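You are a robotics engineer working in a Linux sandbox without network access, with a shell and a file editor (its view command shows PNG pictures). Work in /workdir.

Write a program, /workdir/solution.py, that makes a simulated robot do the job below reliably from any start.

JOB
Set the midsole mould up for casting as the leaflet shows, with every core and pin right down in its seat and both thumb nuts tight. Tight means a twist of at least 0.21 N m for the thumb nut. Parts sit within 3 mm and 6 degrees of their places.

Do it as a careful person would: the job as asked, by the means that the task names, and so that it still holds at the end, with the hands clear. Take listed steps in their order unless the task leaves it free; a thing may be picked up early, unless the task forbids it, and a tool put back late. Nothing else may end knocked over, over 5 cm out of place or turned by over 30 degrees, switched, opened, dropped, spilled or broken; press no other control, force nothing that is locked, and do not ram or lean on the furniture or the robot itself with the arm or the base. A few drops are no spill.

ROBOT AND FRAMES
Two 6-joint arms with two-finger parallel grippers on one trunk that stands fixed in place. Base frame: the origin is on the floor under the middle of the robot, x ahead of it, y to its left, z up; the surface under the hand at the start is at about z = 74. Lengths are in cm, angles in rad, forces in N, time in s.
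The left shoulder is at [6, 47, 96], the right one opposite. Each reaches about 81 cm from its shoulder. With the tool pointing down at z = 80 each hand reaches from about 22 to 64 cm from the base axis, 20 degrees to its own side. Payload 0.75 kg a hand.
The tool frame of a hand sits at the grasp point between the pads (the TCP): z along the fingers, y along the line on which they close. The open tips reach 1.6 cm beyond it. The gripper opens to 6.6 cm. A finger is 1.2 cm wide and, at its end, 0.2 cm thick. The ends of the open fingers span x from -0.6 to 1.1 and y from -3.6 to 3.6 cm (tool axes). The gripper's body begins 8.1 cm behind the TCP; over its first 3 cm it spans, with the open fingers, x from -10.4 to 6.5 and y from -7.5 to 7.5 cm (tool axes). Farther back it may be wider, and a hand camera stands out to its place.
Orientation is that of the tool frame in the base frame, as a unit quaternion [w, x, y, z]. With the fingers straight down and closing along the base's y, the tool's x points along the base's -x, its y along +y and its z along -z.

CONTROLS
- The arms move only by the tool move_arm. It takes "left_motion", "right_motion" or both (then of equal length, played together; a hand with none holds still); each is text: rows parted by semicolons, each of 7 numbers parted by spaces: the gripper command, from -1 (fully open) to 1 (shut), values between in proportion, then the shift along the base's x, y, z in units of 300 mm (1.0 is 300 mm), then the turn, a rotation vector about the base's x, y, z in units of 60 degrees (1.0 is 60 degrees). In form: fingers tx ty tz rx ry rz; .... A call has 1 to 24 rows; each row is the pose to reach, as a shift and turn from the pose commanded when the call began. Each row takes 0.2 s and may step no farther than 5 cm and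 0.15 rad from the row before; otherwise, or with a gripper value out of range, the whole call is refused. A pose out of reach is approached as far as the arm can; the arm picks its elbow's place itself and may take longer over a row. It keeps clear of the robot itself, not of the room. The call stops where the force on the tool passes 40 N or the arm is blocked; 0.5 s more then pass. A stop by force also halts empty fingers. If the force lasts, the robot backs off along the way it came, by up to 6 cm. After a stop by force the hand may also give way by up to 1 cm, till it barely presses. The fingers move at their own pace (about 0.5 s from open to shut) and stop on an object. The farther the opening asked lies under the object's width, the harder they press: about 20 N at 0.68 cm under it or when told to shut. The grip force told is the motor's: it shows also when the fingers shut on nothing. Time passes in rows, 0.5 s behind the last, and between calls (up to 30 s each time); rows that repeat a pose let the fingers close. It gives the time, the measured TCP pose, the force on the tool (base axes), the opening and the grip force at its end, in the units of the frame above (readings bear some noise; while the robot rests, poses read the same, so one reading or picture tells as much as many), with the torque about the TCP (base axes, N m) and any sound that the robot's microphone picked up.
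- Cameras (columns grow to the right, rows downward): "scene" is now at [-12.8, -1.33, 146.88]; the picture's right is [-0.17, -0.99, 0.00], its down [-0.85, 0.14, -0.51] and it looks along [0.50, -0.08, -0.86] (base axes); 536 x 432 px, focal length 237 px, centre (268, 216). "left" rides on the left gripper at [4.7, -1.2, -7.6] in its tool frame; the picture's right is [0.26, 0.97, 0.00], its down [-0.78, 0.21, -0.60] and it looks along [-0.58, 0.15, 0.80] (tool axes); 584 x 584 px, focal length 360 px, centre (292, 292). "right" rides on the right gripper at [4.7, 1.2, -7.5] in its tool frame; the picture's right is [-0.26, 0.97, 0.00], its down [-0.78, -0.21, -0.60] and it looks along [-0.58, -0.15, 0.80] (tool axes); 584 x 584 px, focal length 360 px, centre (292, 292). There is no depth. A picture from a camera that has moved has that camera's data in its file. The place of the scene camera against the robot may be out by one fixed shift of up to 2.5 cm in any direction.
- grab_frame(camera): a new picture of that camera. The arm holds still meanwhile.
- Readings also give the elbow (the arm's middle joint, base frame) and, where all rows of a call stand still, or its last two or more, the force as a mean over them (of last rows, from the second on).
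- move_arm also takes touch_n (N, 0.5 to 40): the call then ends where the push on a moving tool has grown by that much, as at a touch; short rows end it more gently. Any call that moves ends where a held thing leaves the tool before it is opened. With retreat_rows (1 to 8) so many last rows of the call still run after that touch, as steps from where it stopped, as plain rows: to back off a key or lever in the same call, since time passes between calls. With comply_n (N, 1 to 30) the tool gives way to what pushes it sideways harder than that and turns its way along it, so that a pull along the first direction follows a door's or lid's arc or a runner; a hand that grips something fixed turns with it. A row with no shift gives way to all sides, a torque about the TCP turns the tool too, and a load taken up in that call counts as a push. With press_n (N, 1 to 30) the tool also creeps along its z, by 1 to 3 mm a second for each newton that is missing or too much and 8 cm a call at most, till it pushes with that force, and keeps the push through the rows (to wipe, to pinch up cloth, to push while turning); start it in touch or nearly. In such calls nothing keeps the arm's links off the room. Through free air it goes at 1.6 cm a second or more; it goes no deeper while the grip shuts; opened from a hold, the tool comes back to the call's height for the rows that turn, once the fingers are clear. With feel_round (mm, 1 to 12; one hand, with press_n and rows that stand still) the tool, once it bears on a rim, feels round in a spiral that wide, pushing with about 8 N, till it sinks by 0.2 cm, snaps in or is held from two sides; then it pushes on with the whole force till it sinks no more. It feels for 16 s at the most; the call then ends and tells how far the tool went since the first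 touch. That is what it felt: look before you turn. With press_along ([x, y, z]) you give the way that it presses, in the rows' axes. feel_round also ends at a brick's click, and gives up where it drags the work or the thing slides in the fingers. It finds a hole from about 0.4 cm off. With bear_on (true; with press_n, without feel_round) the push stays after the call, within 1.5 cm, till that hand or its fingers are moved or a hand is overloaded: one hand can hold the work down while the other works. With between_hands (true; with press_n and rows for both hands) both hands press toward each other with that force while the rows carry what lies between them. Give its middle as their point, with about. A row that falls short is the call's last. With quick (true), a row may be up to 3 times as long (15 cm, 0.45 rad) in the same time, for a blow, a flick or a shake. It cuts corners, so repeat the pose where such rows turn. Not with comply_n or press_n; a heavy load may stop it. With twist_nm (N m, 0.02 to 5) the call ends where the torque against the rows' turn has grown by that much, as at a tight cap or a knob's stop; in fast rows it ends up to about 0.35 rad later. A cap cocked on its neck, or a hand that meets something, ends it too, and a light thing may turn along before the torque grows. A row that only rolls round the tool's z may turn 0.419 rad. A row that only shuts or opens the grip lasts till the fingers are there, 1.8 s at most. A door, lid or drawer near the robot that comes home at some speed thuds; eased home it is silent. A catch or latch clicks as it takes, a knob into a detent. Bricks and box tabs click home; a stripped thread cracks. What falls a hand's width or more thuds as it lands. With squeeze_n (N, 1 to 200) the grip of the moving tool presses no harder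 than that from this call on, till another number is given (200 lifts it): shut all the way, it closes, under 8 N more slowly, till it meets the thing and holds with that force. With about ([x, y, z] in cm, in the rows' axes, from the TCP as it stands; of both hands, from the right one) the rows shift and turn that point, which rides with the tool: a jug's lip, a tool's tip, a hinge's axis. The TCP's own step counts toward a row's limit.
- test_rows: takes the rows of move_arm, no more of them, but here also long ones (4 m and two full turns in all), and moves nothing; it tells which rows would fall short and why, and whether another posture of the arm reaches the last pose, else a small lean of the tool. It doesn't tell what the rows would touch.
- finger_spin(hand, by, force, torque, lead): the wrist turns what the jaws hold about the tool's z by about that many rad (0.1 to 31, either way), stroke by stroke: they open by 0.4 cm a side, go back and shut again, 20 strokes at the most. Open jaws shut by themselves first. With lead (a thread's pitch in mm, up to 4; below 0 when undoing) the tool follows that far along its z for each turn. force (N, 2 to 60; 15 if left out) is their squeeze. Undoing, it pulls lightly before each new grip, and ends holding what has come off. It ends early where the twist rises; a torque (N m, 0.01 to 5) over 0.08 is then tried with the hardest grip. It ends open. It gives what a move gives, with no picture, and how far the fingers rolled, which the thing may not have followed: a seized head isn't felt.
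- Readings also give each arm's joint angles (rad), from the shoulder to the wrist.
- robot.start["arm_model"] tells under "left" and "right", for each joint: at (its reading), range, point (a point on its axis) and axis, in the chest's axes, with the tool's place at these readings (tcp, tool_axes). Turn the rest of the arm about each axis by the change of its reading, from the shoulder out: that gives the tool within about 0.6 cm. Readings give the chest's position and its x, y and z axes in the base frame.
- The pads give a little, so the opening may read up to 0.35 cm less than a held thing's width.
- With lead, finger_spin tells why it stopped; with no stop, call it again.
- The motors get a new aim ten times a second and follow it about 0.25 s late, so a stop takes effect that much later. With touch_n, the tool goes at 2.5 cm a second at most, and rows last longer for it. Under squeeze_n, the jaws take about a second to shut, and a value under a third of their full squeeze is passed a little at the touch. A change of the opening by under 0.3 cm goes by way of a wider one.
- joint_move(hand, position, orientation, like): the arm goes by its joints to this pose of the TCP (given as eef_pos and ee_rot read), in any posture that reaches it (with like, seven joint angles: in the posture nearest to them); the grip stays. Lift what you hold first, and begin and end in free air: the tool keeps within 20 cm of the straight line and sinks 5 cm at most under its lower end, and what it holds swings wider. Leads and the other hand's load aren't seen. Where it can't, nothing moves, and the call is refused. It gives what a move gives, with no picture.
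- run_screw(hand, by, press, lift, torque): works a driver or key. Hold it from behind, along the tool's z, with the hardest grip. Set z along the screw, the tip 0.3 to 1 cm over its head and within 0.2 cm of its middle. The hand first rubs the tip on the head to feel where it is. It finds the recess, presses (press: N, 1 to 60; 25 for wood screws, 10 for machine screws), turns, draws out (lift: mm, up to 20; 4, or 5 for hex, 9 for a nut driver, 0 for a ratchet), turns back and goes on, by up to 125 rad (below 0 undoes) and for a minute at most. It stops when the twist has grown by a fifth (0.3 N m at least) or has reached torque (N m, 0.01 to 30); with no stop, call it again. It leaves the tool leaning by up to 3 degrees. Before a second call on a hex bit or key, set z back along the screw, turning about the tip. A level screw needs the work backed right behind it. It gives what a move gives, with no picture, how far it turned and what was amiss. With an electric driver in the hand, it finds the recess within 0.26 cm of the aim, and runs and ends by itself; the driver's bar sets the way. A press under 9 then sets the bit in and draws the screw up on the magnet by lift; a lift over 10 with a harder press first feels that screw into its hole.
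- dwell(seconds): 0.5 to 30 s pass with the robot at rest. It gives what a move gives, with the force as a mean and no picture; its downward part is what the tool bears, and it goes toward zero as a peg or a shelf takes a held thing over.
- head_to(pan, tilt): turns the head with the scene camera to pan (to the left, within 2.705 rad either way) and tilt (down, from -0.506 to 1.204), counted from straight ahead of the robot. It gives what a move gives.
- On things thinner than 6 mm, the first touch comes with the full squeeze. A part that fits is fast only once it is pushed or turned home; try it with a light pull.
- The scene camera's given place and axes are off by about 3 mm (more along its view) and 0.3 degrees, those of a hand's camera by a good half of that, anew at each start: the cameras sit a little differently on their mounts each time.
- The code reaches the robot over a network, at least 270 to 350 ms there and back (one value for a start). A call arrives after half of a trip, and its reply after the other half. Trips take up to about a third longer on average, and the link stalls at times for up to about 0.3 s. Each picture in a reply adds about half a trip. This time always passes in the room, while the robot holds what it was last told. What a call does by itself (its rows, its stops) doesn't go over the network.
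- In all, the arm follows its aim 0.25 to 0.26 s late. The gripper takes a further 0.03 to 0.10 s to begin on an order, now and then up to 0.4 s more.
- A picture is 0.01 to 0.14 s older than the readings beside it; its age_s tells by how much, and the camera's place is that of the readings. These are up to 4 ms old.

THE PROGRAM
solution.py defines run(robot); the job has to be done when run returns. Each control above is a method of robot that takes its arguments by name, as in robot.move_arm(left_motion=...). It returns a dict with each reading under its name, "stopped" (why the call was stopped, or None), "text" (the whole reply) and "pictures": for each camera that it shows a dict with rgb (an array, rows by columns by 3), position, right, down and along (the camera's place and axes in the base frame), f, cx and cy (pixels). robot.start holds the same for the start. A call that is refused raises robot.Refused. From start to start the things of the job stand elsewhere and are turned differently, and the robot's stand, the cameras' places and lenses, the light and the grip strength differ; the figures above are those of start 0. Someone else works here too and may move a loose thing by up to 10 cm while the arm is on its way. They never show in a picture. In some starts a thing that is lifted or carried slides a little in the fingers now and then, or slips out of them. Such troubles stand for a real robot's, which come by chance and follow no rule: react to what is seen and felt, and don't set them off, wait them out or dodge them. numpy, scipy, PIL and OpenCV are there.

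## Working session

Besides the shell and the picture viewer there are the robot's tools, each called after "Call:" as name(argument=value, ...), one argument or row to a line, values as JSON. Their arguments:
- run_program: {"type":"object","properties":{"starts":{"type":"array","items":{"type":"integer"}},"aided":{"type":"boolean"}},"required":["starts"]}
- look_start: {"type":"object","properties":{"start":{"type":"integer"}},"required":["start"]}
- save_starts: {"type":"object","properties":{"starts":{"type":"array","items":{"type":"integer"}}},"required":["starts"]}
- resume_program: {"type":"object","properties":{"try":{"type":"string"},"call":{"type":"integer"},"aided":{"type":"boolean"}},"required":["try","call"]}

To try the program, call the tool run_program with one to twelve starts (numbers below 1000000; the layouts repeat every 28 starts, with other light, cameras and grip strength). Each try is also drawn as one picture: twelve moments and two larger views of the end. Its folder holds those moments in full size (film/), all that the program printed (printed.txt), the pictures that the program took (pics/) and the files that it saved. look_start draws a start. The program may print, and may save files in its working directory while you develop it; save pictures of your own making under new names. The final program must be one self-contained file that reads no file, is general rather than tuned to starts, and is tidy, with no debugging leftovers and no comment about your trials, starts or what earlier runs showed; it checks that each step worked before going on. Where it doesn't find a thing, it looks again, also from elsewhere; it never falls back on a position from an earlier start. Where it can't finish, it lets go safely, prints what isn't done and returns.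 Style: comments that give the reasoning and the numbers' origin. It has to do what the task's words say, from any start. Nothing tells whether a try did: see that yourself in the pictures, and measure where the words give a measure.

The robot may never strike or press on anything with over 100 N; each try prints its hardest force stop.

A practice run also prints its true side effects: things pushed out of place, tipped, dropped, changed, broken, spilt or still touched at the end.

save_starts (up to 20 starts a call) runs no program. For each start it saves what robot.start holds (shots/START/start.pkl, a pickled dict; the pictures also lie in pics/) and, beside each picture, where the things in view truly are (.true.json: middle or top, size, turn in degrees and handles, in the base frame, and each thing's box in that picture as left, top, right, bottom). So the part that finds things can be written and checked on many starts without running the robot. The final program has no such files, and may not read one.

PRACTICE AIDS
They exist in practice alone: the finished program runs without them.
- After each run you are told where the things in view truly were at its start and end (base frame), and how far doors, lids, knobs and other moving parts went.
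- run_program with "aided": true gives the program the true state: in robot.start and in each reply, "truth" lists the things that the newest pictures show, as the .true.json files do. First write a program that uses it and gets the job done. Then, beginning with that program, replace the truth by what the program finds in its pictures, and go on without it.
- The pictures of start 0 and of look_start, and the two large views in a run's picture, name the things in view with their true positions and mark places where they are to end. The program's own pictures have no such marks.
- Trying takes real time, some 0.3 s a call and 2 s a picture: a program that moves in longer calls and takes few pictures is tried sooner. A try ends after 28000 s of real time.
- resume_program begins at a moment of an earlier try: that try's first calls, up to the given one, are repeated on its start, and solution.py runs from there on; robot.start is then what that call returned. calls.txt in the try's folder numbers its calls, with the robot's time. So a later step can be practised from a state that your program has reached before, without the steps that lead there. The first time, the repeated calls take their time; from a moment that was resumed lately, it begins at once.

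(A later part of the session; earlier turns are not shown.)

```bash
cd /workdir; cat src/70_hands* src/80_job*
```

```text
# ---------------------------------------------------------------- handling

class Hands:
    """What the two hands can do at the bench. One works at a time; the other waits by its shoulder."""

    def __init__(self, robot):
        self.robot, self.bench = robot, Bench()
        self.arms = [Arm(robot, "right"), Arm(robot, "left")]
        self.landmark = mould_edges         # the plate's edges take over once it is on
        self.seen = np.eye(4)               # how the mould was off its known pose in the last picture

    # ---- getting about

    def go(self, T):
        arm, path = self.arm, plan_way(self.bench, self.arm, T)
        arm.parked = False
        arm.follow(path, 2)
        arm.check_load()
        if np.abs(arm.q - path[-1]).max() > 0.15:
            raise Setback(f"the {arm.side} arm didn't get where it was sent")

    def park(self, arm):
        """Beside the bench, the hand hides nothing from the head and is out of the other's way."""
        if not arm.parked:
            shoulder = arm.chain.shoulder
            T = pose(shoulder + (21, -3 * np.sign(shoulder[1]), 3), tool_axes(0))
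            arm.follow(arm.arc(arm.tool, T, 3.5) if self.bench.rack is None else plan_way(self.bench, arm, T), 2)
            arm.parked = True

    def use(self, arm):
        for other in self.arms:
            if other is not arm:
                self.park(other)
        self.arm = arm
        if not arm.calibrated:
            self.calibrate()

    def views_of(self, point, distance, ways):
        """Pictures of a point, one for each slant and side that a hand can get to, by the hand that does so best."""
        for slant, side in ways:
            choices = [(*viewpoint(self.bench, arm, point, distance, slant, side), arm) for arm in self.arms]
            _, T, arm = min(choices, key=lambda choice: choice[0] + 1.5 * (choice[2] is not self.arm))
            if T is not None and not arm.calibrated:
                self.use(arm)
                yield from self.views_of(point, distance, [(slant, side)])
            elif T is not None:
                self.use(arm)
                arm.opening = arm.FULL_WIDTH
                try:
                    self.go(T)
                except Setback:
                    continue
                yield self.sight()

    # ---- seeing

    def overview(self, pan=-0.15, tilt=0.8):
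        for arm in self.arms:
            self.park(arm)
        self.robot.head_to(pan=pan, tilt=tilt)
        return View(self.robot.grab_frame(camera="scene")["pictures"]["scene"])

    def calibrate(self):
        """Three pictures of the mould, in unlike postures, tell the joints' errors."""
        arm, bench = self.arm, self.bench
        inward, good = -np.sign(arm.chain.shoulder[1]), 0
        arm.opening = arm.FULL_WIDTH
        for distance, slant, side in ((26, 0.7, 0.0), (18, 0.9, 0.6), (18, 1.1, -0.6), (22, 0.5, -0.3), (22, 1.0, 0.3)):
            # The plate's handle may hide the mould's middle.
            aims = (viewpoint(bench, arm, apply(bench.mould, (x, 0, 0)), distance, slant, side * inward) for x in (0, 6, -6))
            T = next((T for _, T in aims if T is not None), None)
            if T is None:
                continue
            self.go(T)
            view = arm.look()
            if not arm.mounted:
                arm.measure_mount(view)
            view.blocked_by(self.clutter())
            # From the head, the mould's two ends are hard to tell apart.
            unsure = not good and not any(other.calibrated for other in self.arms)
            poses = [bench.mould, bench.mould @ upright((0, 0, 0), np.pi)][:1 + unsure]
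            fit, T = max(((view.find(self.landmark, T, arm.doubt(view, T), 0.03 if good else 0.14), T) for T in poses),
                         key=lambda pair: pair[0].count)
            if fit.share > 0.55 and fit.count > 60:
                bench.mould, good = T, good + 1
                arm.learn(view, fit, T)
            if good >= 3 and arm.mounted:
                arm.calibrated = True
                return
        raise Setback(f"the {arm.side} camera can't make out the mould")

    def clutter(self):
        """The parts that may hide the edges of the mould and the rack."""
        covered = self.landmark is not mould_edges
        return [hull for part in self.bench.parts if not (part.kind is PLATE and covered) for hull in part.hulls]

    def anchor(self, view, shape, T, loose=np.zeros((6, 6))):
        """Finds a thing that is bolted down in a picture, and learns from it where the hand is."""
        cov = self.arm.doubt(view, T) + loose
        fit = view.fit(shape, T, cov)
        if fit.in_sight > 45 and fit.share < 0.7:
            fit = view.find(shape, T, 4 * cov, 0.06)
        if fit.share < 0.55 or fit.count < 25:
            return None
        self.arm.learn(view, fit, T, loose)
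        return fit.T

    def sight(self):
        """A picture from the hand, with its pose trued by the mould or the rack, and the part in the fingers found."""
        arm, bench = self.arm, self.bench
        view = arm.look()
        if arm.load is not None:
            arm.load.T = arm.tool @ arm.held
        view.blocked_by(self.clutter())
        T = self.anchor(view, self.landmark, bench.mould)
        self.seen = np.eye(4) if T is None else T @ inv(bench.mould)
        if T is None and apart(view.camera, bench.rack) < 35 and bench.rack_known:
            T = self.anchor(view, rack_edges, bench.rack, spread(0.15, 0.15, 0.03, 0.001, 0.001, 0.003))
            if T is not None:
                bench.move_rack(levelled(T, bench.rack[2, 3]))
        if arm.load is not None:
            self.see_load(view)
        return view

    def see_rack(self):
        bench = self.bench
        for view in self.views_of(bench.rack[:3, 3], 22, [(0.8, 0.0), (0.6, 0.6), (1.0, -0.6)]):
            view.blocked_by([])
            loose = spread(1, 1, 0.03, 0.001, 0.001, 0.03)
            fit = view.find(rack_edges, bench.rack, self.arm.doubt(view, bench.rack) + loose, 0.1)
            if fit.share > 0.55 and fit.count > 40:
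                self.arm.learn(view, fit, bench.rack, loose)
                bench.move_rack(levelled(fit.T, bench.rack[2, 3]))
                bench.rack_known = True
                bench.notice(view)
                return
        raise Setback("the rack can't be made out")

    def see_load(self, view):
        arm, kind = self.arm, self.arm.load.kind
        view.blocked_by([solid for solid in self.bench.solids(arm.load, MOULD_PIECES) if solid.radius > 5])
        tool = view.camera @ inv(arm.mount)
        fit, slid = view.in_fingers(kind, tool, arm.gripped)
        if fit.share < 0.35:
            raise Setback(f"the {kind.name} doesn't show in the fingers")
        arm.held, arm.load.T = inv(tool) @ fit.T, fit.T
        if slid:
            arm.gripped = arm.held

    # ---- taking and leaving

    def make_sure(self, view, part, fitted):
        """Goes on only if a loose part has been fitted where it was, and its colour shows there too. Bare steel is
        easily overlooked, so such a part is kept in mind for another look."""
        if not fitted and part.kind is GUIDE:
            part.doubt()
        elif not fitted:
            self.bench.parts.remove(part)
        self.bench.notice(view)
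        if not fitted or part not in self.bench.parts:
            raise Lost(part.middle, f"the {part.kind.name} isn't where it was")

    def take(self, move):
        self.use(move.arm)
        arm, bench, part, kind = self.arm, self.bench, move.part, move.part.kind
        part.T = part.T @ move.take_turn
        planned = part.T
        rise = apply(part.T, kind.body.points)[:, 2].max() + 1.5 - apply(part.T @ move.grip, TIP)[2]
        arm.opening = move.take_opening
        self.go(raised(part.T @ move.grip, rise))
        for _ in range(3):
            view = self.sight()
            self.make_sure(view, part, bench.measure(view, part, arm.doubt(view, part.T), 0.8 if part.racked else 1.2))
            aim = part.T @ move.grip
            if apart(part.T, planned) > 1.0 or clearance(aim, hand_dots(arm, arm.opening), bench.solids(part), move.level) < 0:
                part.yaw_doubt = 0.3
                raise Setback(f"the {kind.name} calls for another grip")
            miss = untwist(inv(raised(aim, rise)) @ arm.tool)
            if np.linalg.norm(miss[:3]) < 1.0 and np.linalg.norm(miss[3:]) < 0.04:
                break
            arm.slide(raised(aim, rise))
        tip = apply(aim, TIP)
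        arm.shift(TIP, tip + UP * (rise - 0.4), tip)
        arm.settle(TIP, tip, 0.1, 3)
        there = np.linalg.norm(apply(arm.tool, TIP) - tip) < 0.45
        if there:
            arm.grip(0)
        # The pads give by about 0.15; the nut's flats and corners differ by 0.2.
        if not there or not -0.45 < arm.width - move.width < 0.2:
            part.missed.append(aim)
            part.doubt()
            self.let_go(part, move.take_opening)
            raise Setback(f"the fingers didn't close on the {kind.name}")
        held = inv(arm.tool) @ part.T
        held[1, 3] -= (apply(held, kind.body.middle) - apply(inv(move.grip), kind.body.middle))[1]
        arm.load, arm.held, arm.gripped, arm.load_width = part, held, held, arm.width
        lift = max(2.0, bench.level_under(part.middle, part) + 1.5 - apply(part.T, kind.dots)[:, 2].min())
        part.loose = part.racked = False
        if arm.overloaded:
            way = plan_drag(bench, arm, part, part.T, arm.tool)
            if way is None:
                raise Setback("the cover plate lies too far out to be lifted")
            arm.follow(arm.line(arm.tool, pose(way) @ arm.tool, 0.7), 2)
        # The plate's weight bends the arm down by about 1 cm.
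        arm.shift(TIP, apply(arm.tool, TIP) + UP * (lift + (kind is PLATE)))
        arm.check_load()
        self.sight()

    def let_go(self, part=None, opening=None):
        """Opens the fingers and lifts them clear of the part that they were on."""
        arm = self.arm
        if arm.load is not None:
            part, arm.load = arm.load, None
            part.T, part.loose, part.yaw_doubt = arm.tool @ arm.held, True, 0.1
        top = apply(arm.tool, TIP)[2] + 1.0 if part is None else apply(part.T, part.kind.points)[:, 2].max()
        arm.grip(opening or arm.opening or min(arm.width + SPARE, arm.FULL_WIDTH))
        arm.shift(TIP, np.r_[apply(arm.tool, TIP)[:2], max(top + 1.8, apply(arm.tool, TIP)[2])])

    def hover(self, goal, offset):
        """Turns the part in the hand true, at an offset from its goal. Gives the goal as the last picture shows it."""
        arm = self.arm
        for _ in range(4):
            self.sight()
            target = self.seen @ goal
            turn = rotv(target[:3, :3].T @ arm.load.T[:3, :3])
            if not arm.load.kind.period:
                target = target @ upright((0, 0, 0), turn[2])
                turn[2] = 0
            if np.linalg.norm(turn) < (0.012 if arm.load.kind is PLATE else 0.025):
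                break
            arm.slide(pose(offset) @ target @ inv(arm.held))
        return target

    def lay(self, goal, opening=None):
        arm, part = self.arm, self.arm.load
        self.go(raised(goal, 1.8) @ inv(arm.held))
        self.hover(goal, 1.8 * UP)
        arm.shift(arm.held[:3, 3], goal[:3, 3] - 0.35 * UP, step=0.25, bear=True)
        self.let_go(part, opening)
        part.T = pose((*part.T[:2, 3], goal[2, 3]), goal[:3, :3])

    def sink(self, target, depth):
        """Feels the part in the hand down into a seat so deep, and tells whether it got there. The joints push with
        about 1 N for each mm that the command lies too deep, and 8 N upset a part in the fingers, so it goes by
        short steps. Where it is held up, it circles more and more widely."""
        arm, foot = self.arm, self.arm.held[:3, 3]
        left, stalls = depth, 0
        goals = [target + UP * depth, target + UP * (depth - 0.1) - 0.15 * arm.give(foot)]
        while stalls < 5:
            arm.shift(foot, *goals, step=0.2, bear=True)
            before, left = left, apply(arm.tool, foot)[2] - target[2]
            if left < 0.1 or (left < min(0.3, depth / 2) and stalls):
                return True
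            stalls = 0 if left < before - 0.12 else stalls + 1
            left = min(left, before)
            goals = [target + UP * (left - 0.25) - 0.2 * arm.give(foot)]
            if stalls:
                middle = target + UP * left - 0.3 * arm.give(foot)
                goals = [middle + 0.07 * stalls * heading(angle) for angle in 2 * stalls + np.arange(0, 7, 0.6)] + [middle]
        return False

    def insert(self, goal, depth):
        """Lowers the part in the hand into a seat so deep. If it doesn't go in, it is lifted and looked at again."""
        arm, kind = self.arm, self.arm.load.kind
        # An overloaded arm can mend a miss only outward, so the plate comes in a little short.
        short = 0.5 * (kind is PLATE) * heading(arm.bearing(goal[:3, 3]))
        self.go(pose(UP * (depth + 1.5) - short) @ goal @ inv(arm.held))
        for _ in range(5):
            target = self.hover(goal, UP * (depth + 1.2) - short / 2)[:3, 3]
            foot, above = arm.held[:3, 3], target + UP * (depth + 0.45)
            arm.shift(foot, above)
            arm.settle(foot, above, kind.play / 2, 4, 0.25)
            if self.sink(target, depth):
                return
            arm.shift(foot, target + UP * (depth + 1.0))
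            arm.check_load()
        raise Setback(f"the {kind.name} doesn't go in")

    def put_away(self):
        """Gets rid of what is in the hand: on a free spot of the bench, or else on what lies right under it."""
        arm = self.arm
        try:
            if not arm.overloaded:
                arm.shift(TIP, apply(arm.tool, TIP) + 2.5 * UP)
                return self.lay(plan_aside(self.bench, arm))
        except Setback:
            pass
        with suppress(Setback):
            height = np.inf
            while apply(arm.tool, TIP)[2] < height - 0.15:
                height = apply(arm.tool, TIP)[2]
                arm.shift(TIP, apply(arm.tool, TIP) - 0.6 * UP, bear=True)
        self.let_go()


# ---------------------------------------------------------------- the job

class Seat:
    """A place in the mould: the height of the part's foot there, and how far it has to go in."""

    def __init__(self, kind, place, height, depth):
        self.kind, self.offset, self.depth = kind, pose((*place, height)), depth
        self.part, self.done, self.tries = None, False, 0
        self.thread = THREAD        # how far a nut has yet to go down


def leaflet_steps():
    top = PLATE_THICKNESS
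    return [[Seat(ARCH, ARCH_SEAT, -1.4, 0.6)],
            [Seat(BALL, BALL_SEAT, -1.4, 0.6)],
            [Seat(HEEL, HEEL_SEAT, -1.4, 0.6)],
            [Seat(GUIDE, place, -1.8, 1.8) for place in GUIDE_HOLES],
            [Seat(PLATE, (0, 0), 0.0, 2.6)],
< truncated lines 317-349 >
...t.loose and not part.vague]

    def see_plate(self, part):
        """At first the plate is taken to lie level, though either way round."""
        slant, side, height, lean = ((0.8, 0.0, 0.04, 0.003), (0.4, 0.5, 1.0, 0.1), (0.7, -0.7, 1.0, 0.1))[part.looks - 1]
        for view in self.views_of(part.middle, 22, [(slant, side)]):
            view.blocked_by(self.bench.screens(part))
            fit = max((view.find(PLATE.edges, T, self.arm.doubt(view, T) + resting(T, T[:3, 3], 1.5, height, lean, 0.1), 0.12)
                       for T in (part.T, part.T @ upright((0, 0, 0), np.pi))), key=lambda fit: fit.count)
            if fit.share > 0.6:
                part.T, part.vague = fit.T, False

    def inspect(self, kind, count=1):
        """Has a close look at what might be such a part, until so many are at hand. Tells whether they are."""
        bench = self.bench
        for _ in range(16):
            vague = [part for part in bench.parts if part.vague and part.kind.hue == kind.hue and part.looks < 3 and
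                     (part.kind is PLATE) == (kind is PLATE)]
            if len(self.at_hand(kind)) >= count or not vague:
                break
            part = min(vague, key=lambda part: np.linalg.norm(part.middle - self.arm.chain.shoulder) +
                       10 * part.looks + 100 * part.doubtful)
            part.looks += 1
            if kind is PLATE:
                self.see_plate(part)
            elif part.looks == 1 and kind is not GUIDE:
                for view in self.views_of(part.middle, 17, [(0.8, 0.0)]):
                    bench.notice(view)
            elif views := list(self.views_of(part.middle, 14, [(0.7, -0.9), (0.3, 0.0), (0.7, 0.9)])):
                bench.make_out(views, part)
        return len(self.at_hand(kind)) >= count

    def sweep(self, kind, points, near, count=1):
        """Looks at these points with the hands' cameras, the nearest first, until so many such parts are at hand."""
        while not self.inspect(kind, count):
            if not len(points):
                return False
            point = points[np.linalg.norm(points - near, axis=1).argmin()]
            done = np.linalg.norm(points - point, axis=1) < 2
            for view in self.views_of(point, 21, [(0.4, 0.0)]):
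                self.bench.notice(view)
                done |= self.bench.shows(view, points) & (np.linalg.norm(points - view.camera[:3, 3], axis=1) < 30)
                if kind is GUIDE:
                    self.bench.notice_guide(view, points[done])
            points = points[~done]
        return True

    def find(self, kind):
        """Sees to it that a part of this kind is at hand. One that has gone astray is looked for at once, where it
        was last seen. Then it looks from the head, then where the head can't see, and then everywhere in reach."""
        bench = self.bench
        if self.last_seen is None and self.inspect(kind):
            return
        near = bench.mould[:3, 3] if self.last_seen is None else self.last_seen
        points = np.array([(x, y, bench.level_under(np.array([x, y, 0.0])) + 1.0)
                           for x, y in View.GRID[::8, ::8][bench.top[::8, ::8]]
                           if min(np.linalg.norm(arm.chain.shoulder[:2] - (x, y)) for arm in self.arms) < 72])
        points = points[LEAFLET_WEDGE.at(bench.leaflet).gap(points) > 0]
        if self.last_seen is not None and kind is not PLATE:
            count = sum(seat.kind is kind and seat.part is None for seats in self.steps for seat in seats)
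            self.sweep(kind, points[np.linalg.norm((points - near)[:, :2], axis=1) < 11], near, count)
        self.last_seen = None
        if self.inspect(kind):
            return
        view = self.overview()
        bench.notice(view)
        if kind is PLATE:
            bench.find_plate(view)
        elif not self.sweep(kind, points[~bench.shows(view, points)], near):
            # It may have been taken for another part of its colour.
            for part in bench.parts:
                if part.loose and part.kind.hue == kind.hue and part.kind is not PLATE:
                    part.doubt()
            self.sweep(kind, points, near)
        if not self.inspect(kind):
            raise Missing(f"no {kind.name} is to be found")

    def study(self, part):
        """Looks from several sides at an oval core, whose turn one picture tells only to about 2 degrees."""
        bench, kind = self.bench, part.kind
        if kind in (BALL, HEEL) and part.yaw_doubt > 0.005 and lean_of(part.T) < 0.1:
            yaw, turns = yaw_of(part.T), []
            for view in self.views_of(apply(part.T, UP * kind.height), 10.5, [(0.8, side) for side in (-1.2, -0.4, 0.4, 1.2)]):
                if bench.shows_part(view, part):
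                    fitted = bench.measure(view, part, self.arm.doubt(view, part.T))
                    seen = view.oval_yaw(kind, part.T) if fitted else None
                    if seen is not None:
                        turns.append(wrap(seen - yaw, np.pi))
                    if part.loose:
                        self.make_sure(view, part, fitted)
            if turns:
                part.T, part.yaw_doubt = upright(part.T[:3, 3], yaw + np.median(turns)), 0.002

    # ---- one seat

    def height_in(self, view, seat, least_share=0.5):
        """How high a picture shows a seat's part to stand over its place; None if it doesn't show it there."""
        part, T = seat.part, self.seen @ self.bench.mould @ seat.offset
        T = T @ upright((0, 0, 0), yaw_of(inv(T) @ part.T))
        view.blocked_by(self.bench.screens(part))
        starts = [raised(T, height) for height in np.arange(0, seat.depth + 0.1, 0.3)]
        cov = resting(T, T[:3, 3], 0.05, 0.5, 0.01, part.yaw_doubt)
        fit = view.best_fit(part.kind.edges, T, cov, starts)
        if fit.share < least_share:
            return None
        part.T = inv(self.seen) @ fit.T
        return fit.T[2, 3] - T[2, 3]

    def bring(self, seat):
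        """Takes a part to its seat, or one stage on the way there."""
        bench, kind = self.bench, seat.kind
        self.find(kind)
        parts = self.at_hand(kind)
        for part in parts:
            self.study(part)
        move = plan_move(bench, self.arms, parts, bench.mould @ seat.offset, seat.depth + 1.4)
        if move is None:
            parts[0].doubt()
            raise Setback(f"the {kind.name} can't be gripped where it lies")
        arm, part, goal = move.arm, move.part, move.goal
        self.take(move)
        if not move.final:
            return self.lay(goal, move.leave_opening)
        if kind is PLATE:
            # The plate will hide the mould, so the hand takes its bearings short of it.
            T = raised(goal, 6.5) @ inv(arm.held)
            self.go(pose(10 * unit(T[:3, 0] * (1, 1, 0))) @ T)
            self.sight()
        if kind is NUT:
            self.start_thread(goal, seat.depth)
        else:
            self.insert(goal, seat.depth)
        self.let_go(part, move.leave_opening)
        part.loose, seat.part, seat.thread = False, part, THREAD
        if kind is PLATE:
            self.landmark = PLATE.edges

    def fill(self, seat):
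        if seat.part is None:
            self.bring(seat)
        if seat.part is not None:
            if seat.kind is NUT:
                self.tighten(seat)
            self.confirm(seat)
            seat.done = True

    def confirm(self, seat):
        """A picture tells a part's height to about 1.5 mm; a turn of 6 degrees is allowed."""
        part, kind = seat.part, seat.kind
        limit = 0.3 if kind is NUT else 0.18
        # A core that sits cocked on its pocket's edge still matches half of the edges of a level one.
        height = self.height_in(self.sight(), seat, 0.72)
        if height is None or height > limit:
            for view in self.views_of(part.middle, 13, [(0.9, 0.5), (0.9, -0.5), (0.6, 0.0)]):
                height = self.height_in(view, seat, 0.6)
                if height is not None and height <= limit:
                    break
            else:
                if kind is not NUT:
                    part.doubt()
                    seat.part = None
                raise Lost(part.middle, f"the {kind.name} isn't down in its seat")
        self.study(part)
        if kind in (BALL, HEEL) and abs(wrap(yaw_of(inv(self.bench.mould) @ part.T), np.pi)) > 0.06:
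            part.loose, seat.part = True, None
            raise Setback(f"the {kind.name} is turned in its seat")

    # ---- the thumb nuts

    def start_thread(self, goal, depth):
        """Sets the nut on its stud and gives it a first turn, bearing down so that the thread takes."""
        arm, centre = self.arm, goal[:3, 3]
        goals = swung(raised(goal, THREAD), centre, np.arange(0, 0.9, 0.1))
        strains = arm.strain(arm.joints_for(goals @ inv(arm.held)))
        self.insert(goals[np.cumprod(strains <= strains[0] + 0.7).sum() - 1], depth - THREAD)
        path = arm.joints_for(swung(raised(arm.tool, -0.4), apply(arm.tool, arm.held[:3, 3]), -np.arange(0, 1.7, 0.1)))
        count = max(1, np.cumprod(arm.strain(path) < 3).sum())
        arm.follow(path[:count], bear=True)

    def tighten(self, seat):
        """Runs the nut down stroke by stroke, and then turns it on until it withstands the grip."""
        nut, centre = seat.part, apply(self.bench.mould, seat.offset[:3, 3])
        # The hand strays by up to 0.6 on its way back round the nut.
        opening = NUT.width + 1.7
        _, first, span, arm = min(((*plan_stroke(self.bench, arm, nut, centre, opening), arm) for arm in self.arms),
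                                  key=lambda choice: choice[0])
        if first is None:
            raise Missing("there is no room to turn the thumb nut")
        self.use(arm)
        arm.opening, pad = opening, TIP - 0.35 * UP
        self.go(raised(first, THREAD + 2.0))
        # Seven steps make an eighth of a turn; two more are kept in reserve.
        step, last = np.pi / 28, round(span * 28 / np.pi)
        turned, look_at, begin = 0.0, 0.0, 0
        while turned < 3 * 2 * np.pi * THREAD / PITCH:
            if turned >= look_at:
                seen = self.height_in(self.sight(), seat)
                if seen is None:
                    nut.doubt()
                    seat.part = None
                    raise Lost(nut.middle, "the thumb nut has come off its stud")
                # Once the thread has taken, counting the turns tells the height better than a picture does.
                seat.thread = np.clip(np.clip(seat.thread, seen - 0.2, seen + 0.2), 0, THREAD)
                poses, look_at = self.seen @ swung(first, centre, -step * np.arange(last + 3)), turned + 2 * np.pi
            arm.settle(pad, apply(raised(poses[begin], seat.thread), pad), 0.12, 3, 0.2)
            arm.grip(0)
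            if not -0.45 < arm.width - NUT.width < 0.2:
                raise Setback("the fingers didn't close on the thumb nut")
            stroke = raised(poses, seat.thread - 0.25 * (seat.thread > THREAD - 0.2))
            if seat.thread > 0.15:
                arm.follow(arm.joints_for(stroke[begin:last + 1]), bear=True, twist_nm=0.25)
                look_at = 0.0 if arm.reading["stopped"] else look_at
            elif self.wrench(stroke[begin + 1:], pad):
                return self.let_go(nut)
            end = np.argmin([np.linalg.norm(rotv(T[:3, :3].T @ arm.tool[:3, :3])) for T in stroke])
            turned += max(step * (end - begin), 0.5)
            seat.thread = max(0, seat.thread - step * (end - begin) * PITCH / (2 * np.pi))
            # A stroke that broke off near the end probably began on the corners, so the next begins elsewhere.
            begin = (begin + 2) % 6 if seat.thread < 0.15 and end < last - 1 else 0
            arm.grip(opening)
            arm.follow(arm.joints_for(raised(poses[max(end, begin)::-1][:max(end - begin, 0) + 1], seat.thread + 0.1)))
        raise Missing("the thumb nut doesn't come tight")

    def wrench(self, stroke, pad):
        """Turns by a few degrees at a time, and tells whether the nut has prised the fingers open. Its flats rise
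        by 1.1 cm a rad, so the least grip of 20 N takes 0.22 N m for that, and about 0.1 N m more for friction.
        Turning on from there would only work the fingers off the nut."""
        arm, path = self.arm, self.arm.joints_for(stroke)
        least, done, middle = arm.width, 0, apply(stroke[0], pad)
        while done < len(path) and arm.width > NUT.width - 0.37:
            resisted = arm.width > least + 0.03
            steps = path[done:done + 1] if resisted else path[:-2][done:done + 3]
            if not len(steps) or np.linalg.norm((apply(arm.tool, pad) - middle)[:2]) > 0.55:
                break
            arm.follow(steps, 2, bear=True)
            if arm.width > least + 0.125:
                return True
            least, done = min(least, arm.width), done + len(steps)
        return False

    def recover(self):
        arm, part = self.arm, self.arm.load
        if part is not None and arm.width < arm.load_width - 0.5:
            # What has slipped out is first looked for straight under the hand.
            T, arm.load = arm.tool @ arm.held, None
            fall = apply(T, part.kind.points)[:, 2].min() - self.bench.level_under(apply(T, part.kind.body.middle), part)
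            part.T, part.loose, part.vague, part.looks = raised(T, -max(fall, 0)), True, True, 0
            self.last_seen = part.middle
        with suppress(Setback):
            self.let_go(part) if arm.load is None else self.put_away()

    def work(self):
        self.survey()
        for seats in self.steps:
            # The hand leans over what is nearer to it, so far seats come first. One that gives trouble waits.
            seats.sort(key=lambda seat: -apart(self.bench.mould @ seat.offset, pose(self.arm.chain.shoulder)))
            while empty := [seat for seat in seats if not seat.done]:
                seat = min(empty, key=lambda seat: seat.tries // 4)
                if seat.tries == 12:
                    raise Missing(f"the {seat.kind.name} couldn't be seated")
                seat.tries += 1
                try:
                    self.fill(seat)
                except Missing:
                    raise
                except (Setback, self.robot.Refused) as setback:
                    print(setback)
                    if isinstance(setback, Lost):
                        self.last_seen = setback.place
                    self.recover()


def run(robot):
    job = Job(robot)
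    try:
        job.work()
    except (Setback, robot.Refused) as setback:
        print("Gave up:", setback)
        job.recover()
    left = [seat.kind.name for seats in job.steps for seat in seats if not seat.done]
    if left:
        print("Not done:", ", ".join(left))
    for arm in job.arms:
        with suppress(Setback, robot.Refused):
            job.park(arm)
```

```bash
cd /workdir; cat src/60_plan*; cat src/25_parts*
```

```text
# ---------------------------------------------------------------- choosing how to hold and where to look from

SPARE = 1.1                 # how much wider than a part the fingers open
LEAST_SPARE = 0.45          # where there is no room for that; the hand is set to about 0.15


def tool_axes(tilt, azimuth=0.0):
    """Fingers down, leaning by tilt toward the azimuth; the camera is on the side away from it."""
    return rotm(UP * azimuth) @ rotm((0, -tilt, 0)) @ np.diag([-1.0, 1.0, -1.0])


def hand_dots(arm, opening):
    """Points on the fingers and on the rest of the hand, in the tool's frame."""
    return finger_dots(opening), arm.body


def clearance(T, dots, solids, level=-np.inf):
    """The least gap between the hand at T and some solids. The fingers aren't tested against what stays under the
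    level; the body, whose shape is known less well, counts as 0.5 cm larger."""
    fingers, body = (apply(T, points) for points in dots)
    least = 5.0
    for solid in solids:
        top = solid.points[:, 2].max()
        for points, larger in ((body, 0.5), (fingers, 0.0))[:1 + (top > level + 0.1)]:
            points = points[points[:, 2] < top + least + larger]
            if len(points):
                least = min(least, solid.gap(points).min() - larger)
    # The robot keeps its hands off its own deck, which lies behind x = 17 and under z = 88.
    deck = min(np.maximum(points[:, 0] - 16.8, points[:, 2] - 87.8).min() for points in (fingers, body))
    return min(least, deck, body[:, 2].min() - BENCH - 0.5)


class Grips:
    """The ways to hold a kind of part: tool poses in its frame, with the width between the pads and a cost."""

    def __init__(self, kind):
        # The fingers close across the part's length, turned by one of these angles. An oval is so nearly round that
        # friction holds it at any angle.
        closings = {ARCH: [0, np.pi / 2], PLATE: [np.pi / 2, -np.pi / 2]}.get(
            kind, np.arange(-3, 5) * np.pi / 8 if kind.period else [0])
        ways = []

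        def add(hold, axes, width, cost, depths=(0.8, 0.5, 0.25, 0.0)):
            ways.extend((pose((*kind.body.middle[:2], hold), axes) @ pose(UP * depth - TIP), width,
                         cost + 2 * (0.8 - depth) ** 2) for depth in depths)

        for closing in closings:
            width = np.ptp(kind.body.points @ heading(closing + np.pi / 2))
            for (rank, hold), tilt in product(enumerate(kind.holds), np.arange(-36, 36) * np.pi / 36):
                add(hold, tool_axes(tilt, closing), width, 0.6 * abs(np.sin(closing)) + abs(np.sin(2 * closing)) + 0.4 * rank)
            # What has rolled up to a wall is taken by its two ends, or a pin by those of its head, over the stem.
            for end in (-1, 1) * kind.rolls:
                axes = rotm(UP * closing) @ rotm((end * np.pi / 2, 0, 0))
                add(kind.height / 2, axes, kind.height, 2.0)
                if kind is PIN:
                    add(kind.body.middle[2], axes, kind.height - kind.neck, 2.0, [-0.2])
        self.poses, self.widths, self.costs = (np.array(column) for column in zip(*ways))
        self.by_ends = np.abs(self.poses[:, 2, 1]) > 0.5


class Site:
    """A pose of a part, as a place where one arm takes it or leaves it. Each grip can be used in every turn that
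    leaves the part looking the same."""

    def __init__(self, bench, arm, part, T, grips, rise=3.5, wanted=None):
        kind = part.kind
        self.bench, self.arm, self.part, self.T = bench, arm, part, T
        self.grips, self.turns, self.known = grips, kind.turns, {}
        self.solids = bench.solids(part)
        self.level = bench.level_under(apply(T, kind.body.middle), part)
        if kind is PLATE:
            self.solids, self.level = self.solids + [PLATE_SLAB.at(T)], T[2, 3] + PLATE_THICKNESS
        self.tools = T @ kind.turns @ grips.poses[:, None]
        upward, height = self.tools[..., 2, :3], self.tools[..., 2, 3]
        ends = height + upward @ TIP - 0.49 * np.abs(upward[..., 0])
        floor = ends - self.level - (grips.widths[:, None] / 2 + 0.9) * np.abs(upward[..., 1])
        if abs(self.level - bench.mould[2, 3] - FLOOR) < 0.01:
            # The cavity is wide enough for the fingers, so its walls don't count. They may come down to its floor,
            # since a core that is well into its pocket drops the rest of the way.
            self.level, floor = bench.mould[2, 3], floor + 0.3
        likely = (floor > 0.28) & (upward[..., 2] < -0.45)
        if wanted is not None:
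            likely &= wanted[:, None]
        tools = self.tools[likely]
        # Tilted a little with the camera low, the hand sees a part's foot and the hole under it.
        tilt = -np.arcsin(tools[:, 2, 0])
        self.costs = np.full(floor.shape, np.inf)
        q = arm.joints_for(tools)
        self.costs[likely] = (arm.strain(q) + 0.2 * arm.strain(arm.joints_for(raised(tools, rise))) +
                              np.where(tilt > 0.25, 2.0, 4.0) * (tilt - 0.25) ** 2 +
                              8 * np.maximum(0.55 - floor[likely], 0) ** 2 +
                              0.08 * np.fmax(arm.outreach(q) - arm.LIFTING_REACH, 0) * (kind is PLATE))
        if kind.rolls and abs(T[2, 2]) < 0.7:
            # A lying part is squeezed out of the fingers unless they reach past its axis.
            self.costs += 40 * np.maximum(ends - apply(T, kind.body.middle)[2] + 0.25, 0) ** 2 * ~grips.by_ends[:, None]
        for tool in part.missed:
            self.costs += 3 * (np.abs(self.tools - tool).max((-1, -2)) < 0.35)
        self.bounds = self.costs.min(1)

    def best(self, grip):
        """The cost of a grip in its best turn, that turn, and how wide the fingers may open there."""
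        if grip not in self.known:
            best = np.inf, None, None
            for spare, extra in ((SPARE, 0.0), (LEAST_SPARE, 2.5)):
                opening = self.grips.widths[grip] + spare
                dots = hand_dots(self.arm, opening)
                for turn in np.argsort(self.costs[grip]):
                    if self.costs[grip, turn] + extra >= best[0]:
                        break
                    gap = clearance(self.tools[grip, turn], dots, self.solids, self.level)
                    cost = self.costs[grip, turn] + extra + 6 * max(0.9 - gap, 0) ** 2
                    if gap > 0.1 and cost < best[0]:
                        best = cost, self.turns[turn], opening
            self.known[grip] = best
        return self.known[grip]

    def can_lift(self, grip):
        return (self.part.kind is not PLATE or
                plan_drag(self.bench, self.arm, self.part, self.T, self.tools[grip, 0]) is not None)


class Move:
    """The cheapest way for one arm to take a part from one site to another, if there is one below a limit."""

    def __init__(self, part, source, target, limit=np.inf):
        self.part, self.arm, self.cost, self.final = part, source.arm, np.inf, True
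        self.level = source.level
        grips = source.grips
        bounds = grips.costs + source.bounds + target.bounds
        for grip in np.argsort(bounds):
            if bounds[grip] >= min(self.cost, limit):
                break
            leave, leave_turn, leave_opening = target.best(grip)
            if (leave < np.inf and grips.costs[grip] + leave + source.best(grip)[0] < min(self.cost, limit) and
                    source.can_lift(grip)):
                take, self.take_turn, self.take_opening = source.best(grip)
                self.cost, self.grip, self.width = grips.costs[grip] + leave + take, grips.poses[grip], grips.widths[grip]
                self.goal, self.leave_opening = target.T @ leave_turn, leave_opening


def plan_drag(bench, arm, part, T, tool):
    """The shortest free way to slide the plate from T to where the shoulder can lift it; None if there is none."""
    solids, dots = bench.solids(part), apply(T, part.kind.dots)
    dots = dots[dots[:, 2] > T[2, 3] + 0.3]

    def gaps(way):
        return np.array([solid.gap(dots + way).min() for solid in solids])

    needed = np.minimum(gaps(0 * UP) - 0.1, 1.5)
    directions = [-heading(arm.bearing(tool[:3, 3]) + turn) for turn in (0, 0.4, -0.4, 0.8, -0.8, 1.2, -1.2)]
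    for length in np.arange(0, 15, 1.0):
        for direction in directions:
            way = length * direction
            if (arm.outreach(arm.joints_for(pose(way) @ tool)) < arm.LIFTING_REACH and
                    bench.bears(apply(T, 0.6 * PLATE_SLAB.points) + way) and
                    all((gaps(part_way * direction) > needed).all() for part_way in np.arange(length, 0, -1.5))):
                return way
    return None


def free_spots(bench, part, near):
    """Poses in which a part could lie on the open bench, spot by spot outward from a point."""
    kind, solids = part.kind, bench.solids(part)
    for spot in sorted(scattered(upright((*near, BENCH)), 21, 3.0), key=lambda T: np.linalg.norm(T[:2, 3] - near)):
        poses = []
        for rest in kind.rests:
            span = 2 * np.pi if abs(rest[2, 2]) < 0.5 else kind.period or 0.1
            for yaw in np.arange(0, span - 0.01, np.pi / 6):
                T = spot @ upright((0, 0, 0), yaw_of(bench.mould) + yaw) @ rest
                dots = apply(T, kind.dots)
                if bench.bears(dots) and min(solid.gap(dots).min() for solid in solids) > (1.8 if kind is PLATE else 3):
                    poses.append(T)
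        if poses:
            yield poses


def plan_move(bench, arms, parts, goal, rise):
    """The next move toward a goal for one of some like parts: straight there if that is handy enough, else to a spot
    on the bench where either hand can take it in another way."""
    grips = Grips(parts[0].kind)
    best, least, ends = None, np.inf, []
    for part in parts:
        sources = [Site(bench, arm, part, part.T, grips) for arm in arms]
        targets = [Site(bench, arm, part, goal, grips, rise) for arm in arms]
        ends += [(part, source, target) for source in sources for target in targets
                 if source.bounds.min() + target.bounds.min() < np.inf]
        for source, target in zip(sources, targets):
            move = Move(part, source, target, least)
            if move.cost < np.inf:
                best, least = move, move.cost
    # Setting a part down and taking it again is only worth it where it spares much awkwardness.
    extra = 4
    for part, source, target in sorted(ends, key=lambda end: end[1].bounds.min() + end[2].bounds.min()):
        # Each arm works most easily about 27 cm ahead of its shoulder and as far inward.
        near = np.mean([site.arm.chain.shoulder[:2] * (1, 0.43) + (27, 0) for site in (source, target)], axis=0)
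        for count, poses in zip(range(10), free_spots(bench, part, near)):
            if source.bounds.min() + target.bounds.min() + extra >= least or (count >= 3 and least < np.inf):
                break
            for T in poses:
                first = Move(part, source, Site(bench, source.arm, part, T, grips, wanted=source.bounds < np.inf),
                             least - extra - target.bounds.min())
                if first.cost < np.inf:
                    second = Move(part, Site(bench, target.arm, part, T, grips, wanted=target.bounds < np.inf), target,
                                  least - extra - first.cost)
                    if second.cost < np.inf:
                        best, least, first.final = first, first.cost + second.cost + extra, False
    return best


def plan_aside(bench, arm):
    """Where the part in the hand can be put down on the bench, with the grip that it has."""
    part, dots = arm.load, hand_dots(arm, arm.width + SPARE)
    for poses in free_spots(bench, part, arm.chain.shoulder[:2] * (1, 0.55) + (30, 0)):
        poses = (np.array(poses)[:, None] @ part.kind.turns).reshape(-1, 4, 4)
        tools = poses @ inv(arm.held)
        costs = arm.strain(arm.joints_for(tools)) + 3 * (1 + tools[:, 2, 2])
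        for k in np.argsort(costs)[:np.isfinite(costs).sum()]:
            if apply(tools[k], dots[0])[:, 2].min() > BENCH and clearance(tools[k], dots, bench.solids(part)) > 0.5:
                return poses[k]
    raise Missing(f"there is no room to put the {part.kind.name} down")


def swung(T, centre, turns):
    """The poses that T takes when it is turned about the vertical through a centre."""
    return np.array([upright(centre, turn) @ pose(-centre) @ T for turn in turns])


def plan_stroke(bench, arm, nut, centre, opening):
    """A cost, the tool's pose at the beginning of a clockwise stroke on a nut that is down, and the stroke's angle.
    The nut has eight flats, so a stroke is a whole number of eighths."""
    dots, solids, choices = hand_dots(arm, opening), bench.solids(nut), []
    for eighths in (4, 3, 2, 1):
        span = eighths * np.pi / 4
        for tilt in np.arange(0, 1.0, 0.05):
            for middle in arm.bearing(centre) + np.arange(-1.2, 1.21, 0.1):
                # The fingers' ends stay 0.45 over the plate and reach a little past the stud.
                T = pose(centre + UP * (0.55 + 0.25 * np.sin(tilt) + 0.35 * np.cos(tilt)),
                         tool_axes(tilt, middle + span / 2)) @ pose(0.35 * UP - TIP)
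                poses = swung(T, centre, np.linspace(0.1, -span - 0.25, 9))
                strain = arm.strain(arm.joints_for(np.array([poses, raised(poses, THREAD + 0.3)])))
                choices.append((strain.max() + 3 * tilt ** 2 + 4 / eighths, T, span, poses))
    for cost, T, span, poses in sorted(choices, key=lambda choice: choice[0]):
        if cost < np.inf and all(clearance(P, dots, solids, centre[2]) > 0.45 for P in poses):
            return cost, T, span
    return np.inf, None, None


def viewpoint(bench, arm, point, distance, slant=0.8, side=0.0):
    """A cost and a tool pose from which the hand's camera sees a point. The line of sight should lean by slant from
    the vertical and be turned by side from the arm's own bearing."""
    solids, dots, choices = bench.solids(), hand_dots(arm, arm.FULL_WIDTH), []
    for tilt in np.arange(-0.2, 0.9, 0.15):
        for turn in np.arange(-1.5, 1.6, 0.25):
            axes = tool_axes(tilt, arm.bearing(point) + turn)
            for lower in (0.0, 0.25, 0.45):
                sight = axes @ rotm((0, lower, 0)) @ arm.mount[:3, 2]
                for further in (1.0, 1.12, 1.3, 1.6):
                    choices.append((pose(point - further * distance * sight - axes @ arm.mount[:3, 3], axes),
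                                    12 * (np.arccos(-sight[2]) - slant) ** 2 + 3 * (turn - side) ** 2 + lower +
                                    4 * (further - 1)))
    poses, costs = (np.array(column) for column in zip(*choices))
    costs += arm.strain(arm.joints_for(poses))
    blocks = [solid for solid in solids if solid.gap(point) > 0.8]
    for k in np.argsort(costs)[:np.isfinite(costs).sum()]:
        eye = apply(poses[k], arm.mount[:3, 3])
        if (apply(poses[k], dots[0])[:, 2].min() > BENCH + 3 and not any(solid.hides(point, eye, 0.6) for solid in blocks) and
                clearance(poses[k], dots, solids) > (1.5 if arm.calibrated else 4.5)):
            return costs[k], poses[k]
    return np.inf, None


def plan_way(bench, arm, goal):
    """Joint values up, across and down to a tool pose. The way is as low as is safe, so that a part that slips
    doesn't fall far."""
    here, solids = arm.tool, bench.solids(arm.load)
    fingers, body = hand_dots(arm, max(arm.width, arm.opening))
    if arm.load is not None:
        fingers = np.vstack([fingers, apply(arm.held, arm.load.kind.dots)])
    step = 3.0 if arm.load is None else 2.2

    def free(poses, margin):
        return all(clearance(T, (fingers, body), solids) > margin for T in poses)

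    def lifted(T, height, back):
        """T at that height, and at least so far back toward the shoulder as the arm's length asks for."""
        for way in np.arange(back, 15, 1.0):
            P = pose(UP * max(height - T[2, 3], 0) - way * heading(arm.bearing(T[:3, 3]))) @ T
            if arm.joints_for(P)[2] > 0.45:
                slope = (between(T, P, share) for share in np.linspace(0.2, 1, 5))
                return P if not way or free(slope, min(clearance(T, (fingers, body), solids) - 0.1, 1.4)) else None
        return None

    for back in (0, 5, 10):
        for height in min(here[2, 3], goal[2, 3]) + np.arange(0, 24, 1.5):
            start, end = lifted(here, height, back), lifted(goal, height, back)
            if start is None or end is None:
                continue
            across = arm.arc(start, end, step)
            poses = [start] + [arm.tool_at(q) for q in across]
            if all(apply(T, fingers)[:, 2].min() > BENCH + 2.5 for T in poses) and free(poses, 1.4):
                # The arm follows 0.25 s late; a row's wait at each corner keeps it from cutting them.
                up = [] if apart(start, here) < 0.2 else [arm.line(here, start, 1.5), arm.joints_for(start)]
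                down = [] if apart(end, goal) < 0.01 else [across[-1], arm.line(end, goal, 1.5)]
                return np.vstack(up + [across] + down)
    raise Setback("no free way")


# ---------------------------------------------------------------- the loose parts and their rack

class Kind:
    """A sort of part. Its frame lies in the middle of its foot, with x along its length.

    body is the piece that the fingers take, at one of the heights in holds, and stem a piece below it. rim is the
    border of the top face and marks are other edges on that face. period is the turn after which the part looks the
    same (0 if round). rests names the ways in which it can lie on a level surface. play is how far from the middle
    of its seat it still finds its way in."""

    def __init__(self, name, hue, body, holds=(), rim=None, stem=None, marks=None, period=0.0, rests=("upright",),
                 play=0.08):
        self.name, self.hue, self.body, self.rim, self.stem, self.period = name, hue, body, rim, stem, period
        self.holds, self.colour, self.play = holds, MIXES[hue], play
        self.marks = np.zeros((0, 14)) if marks is None else marks
        self.length, self.width = np.ptp(body.points[:, :2], axis=0)
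        self.neck, self.height = body.points[:, 2].min(), body.points[:, 2].max()
        self.solids = [body] if stem is None else [body, stem]
        self.points = np.vstack([solid.points for solid in self.solids])
        self.hulls = [solid.blunted() for solid in self.solids]
        self.dots = np.vstack([hull.dots(1.2) for hull in self.hulls])
        ways = {"upright": np.eye(4), "lying": pose(UP * self.width / 2, rotm((np.pi / 2, 0, 0))),
                "upside down": pose(UP * self.height, rotm((np.pi, 0, 0)))}
        self.rests, self.rolls = [ways[way] for way in rests], "lying" in rests
        # The turns that it is tried in when it is first seen: at rest, and leaning in steps of 30 degrees.
        self.restings = [rotm(UP * yaw) @ rest[:3, :3] for rest in self.rests
                         for yaw in np.arange(0, 6.28 if abs(rest[2, 2]) < 0.5 else period or 0.1, np.pi / 8)]
        self.leanings = [rotm(UP * yaw) @ rotm((lean, 0, 0)) @ rotm(UP * spin) for lean in np.arange(7) * np.pi / 6
                         for yaw in np.linspace(0, 2 * np.pi, int(1 + 10 * np.sin(lean)), endpoint=False)
                         for spin in np.arange(0, period or 0.1, np.pi / 3)]
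        self.turns = np.array([upright((0, 0, 0), yaw) for yaw in np.arange(0, 6.28, period or np.pi / 16)])

    def edges(self, eye):
        steel = self.hue == "steel"
        outline, stem = self.body.outline(eye, self.colour, either=steel), np.zeros((0, 14))
        if self.stem is not None:
            stem = self.stem.outline(eye, GREY, either=True) if self.hue == "red" else self.stem.outline(eye, self.colour)
            body = self.body.hit(eye, stem[:, :3] - eye, 0.05)
            # In front of the body, only shading sets the stem off.
            stem[np.isfinite(body), 9:] = 0.5, 0.5, 0.5, 0.6, True
            stem = stem[body > 1]
            outline = outline[np.isinf(self.stem.hit(eye, outline[:, :3] - eye, 0.05))]
        if eye[2] < self.height + 0.5:
            return np.vstack([outline, stem])

        def frontal(table):
            """A wall seen at a grazing angle mirrors the bench, and then the rim above it looks like the outline."""
            outward = -unit(table[:, 6:9] * [1, 1, 0])
            return np.clip(((unit(eye - table[:, :3]) * outward).sum(1) - 0.2) / 0.3, 0, 1)

        lower = (outline[:, 2] < (self.neck + self.height) / 2) & (np.abs(outline[:, 5]) < 0.7)
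        outline[lower, 12] *= frontal(outline[lower])
        rim = facing(self.rim, eye, -1.0)
        crease = frontal(rim) > 0.3
        rim[:, 9:12], rim[:, 13] = np.where(crease[:, None], 0.5, self.colour), crease | steel
        rim[:, 12] = 0.6
        return np.vstack([outline[outline[:, 12] > 0.05], stem, rim, self.marks])


class Plate(Kind):
    def edges(self, eye):
        return np.vstack([unhidden(PLATE_TOP, eye, [PLATE_HANDLE], 0.1),
                          facing(HANDLE_FOOT, eye, 0.5), facing(HANDLE_TOP, eye, -0.5)])


def oval_core(name, hue, a, b):
    """Both ends are chamfered by 0.1 over 0.24."""
    angle = np.arange(48) * np.pi / 24
    body = Solid(np.vstack([np.c_[(a - less) * np.cos(angle), (b - less) * np.sin(angle), np.full(48, z)]
                            for less, z in ((0.1, 0.0), (0.0, 0.25), (0.0, 1.97), (0.11, 2.2))]))
    return Kind(name, hue, body, (1.5, 1.1), ring(0, 0, 2.2, a - 0.11, b - 0.11, 56, -1), period=np.pi,
                rests=("upright", "lying"), play=0.12)


def arch_core(a, b, height, chamfer):
    """All its edges are chamfered, and both borders of a chamfer show."""
    half = np.array([a, b, height / 2])
    body = Solid([UP * height / 2 + signs * (half - chamfer * (1 - axis))
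                  for axis in np.eye(3) for signs in product((-1, 1), repeat=3)])
    rims = [frame((less - a, a - less), (less - b, b - less), height - chamfer + less, 0.15, -1) for less in (chamfer, 0)]
    return Kind("arch core", "brass", body, (1.1,), np.vstack(rims), period=np.pi)


ARCH = arch_core(1.3, 0.7, 1.3, 0.08)
BALL = oval_core("ball core", "green", 1.49, 1.39)
HEEL = oval_core("heel core", "blue", 1.285, 1.09)
GUIDE = Kind("guide pin", "steel", lathe([(0.4, 0.0), (0.6, 0.38), (0.6, 4.02), (0.4, 4.4)], sides=32), (3.3, 2.6),
             ring(0, 0, 4.4, 0.4, None, 18, -1), marks=ring(0, 0, 4.4, 0.4, None, 24, -1), rests=("lying", "upright"),
             play=0.16)
PLATE = Plate("cover plate", "steel", PLATE_HANDLE, (2.3,), stem=PLATE_SLAB, period=2 * np.pi, play=0.22)
NUT = Kind("thumb nut", "brass", lathe([(1.465, 0.5), (1.465, 1.5)]), (1.15, 0.85), ring(0, 0, 1.5, 1.465, None, 48, -1),
           lathe([(0.8, 0.0), (0.8, 0.5)], sides=16), ring(0, 0, 1.5, 0.42, count=24),
           rests=("upright", "upside down", "lying"))
PIN = Kind("core pin", "red", lathe([(0.63, 2.15), (0.63, 3.37), (0.52, 3.48)], sides=32), (3.0, 2.7, 2.35),
           ring(0, 0, 3.48, 0.52, None, 20, -1), lathe([(0.08, 0.0), (0.25, 0.35), (0.25, 2.15)], sides=16),
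           rests=("lying", "upside down"), play=0.16)
BUSH = Kind("sprue bush", "brass", lathe([(1.1, 0.85), (1.1, 2.2)]), (1.75, 1.35), ring(0, 0, 2.2, 1.1, None, 40, -1),
            lathe([(0.5, 0.0), (0.5, 0.85)], sides=16), ring(0, 0, 2.2, 0.5, count=24),
            rests=("upright", "upside down", "lying"))
THREAD = 0.77               # how high a nut stands over the plate when it is just set on its stud
PITCH = 0.125
COLOURED = [ARCH, BALL, HEEL, NUT, PIN, BUSH]

# What a patch of colour stands for until it has been seen from near by.
LUMPS = {hue: Kind("something " + hue, hue, lathe([(1.3, 0.0), (1.3, 2.0)], sides=8)) for hue in MIXES}

# The rack's frame lies in the middle of its top face, with x toward the end that holds the guide pins.
RACK_HEIGHT = 2.4
RACK_BLOCK = box((-9.8, 9.8), (-4.4, 4.4), (-RACK_HEIGHT, 0.0))
RACK_TABS = box((-11.8, 11.8), (-1.0, 1.0), (-RACK_HEIGHT, -1.7))
RACK_PLACES = ([(PIN, (x, y, -PIN.neck)) for x in (-7.6, -3.8, 0.0) for y in (-2.2, 2.2)] +
               [(GUIDE, (x, y, -1.6)) for x, y in ((7.6, -2.2), (7.6, 2.2), (3.8, 2.2))])
RACK_TOP = frame((-9.8, 9.8), (-4.4, 4.4), 0, 0.4)
RACK_CREASE = frame((-9.8, 9.8), (-4.4, 4.4), 0, 0.4, -1, weight=0.5)
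RACK_FOOT = frame((-9.8, 9.8), (-4.4, 4.4), -RACK_HEIGHT, 0.5, weight=0.7)
RACK_HOLE = ring(3.8, -2.2, 0, 0.55, count=24)


def rack_edges(eye):
    return np.vstack([facing(RACK_TOP, eye, -0.01), facing(RACK_FOOT, eye, 2.0), facing(RACK_CREASE, eye, -2.0),
                      RACK_HOLE])
```

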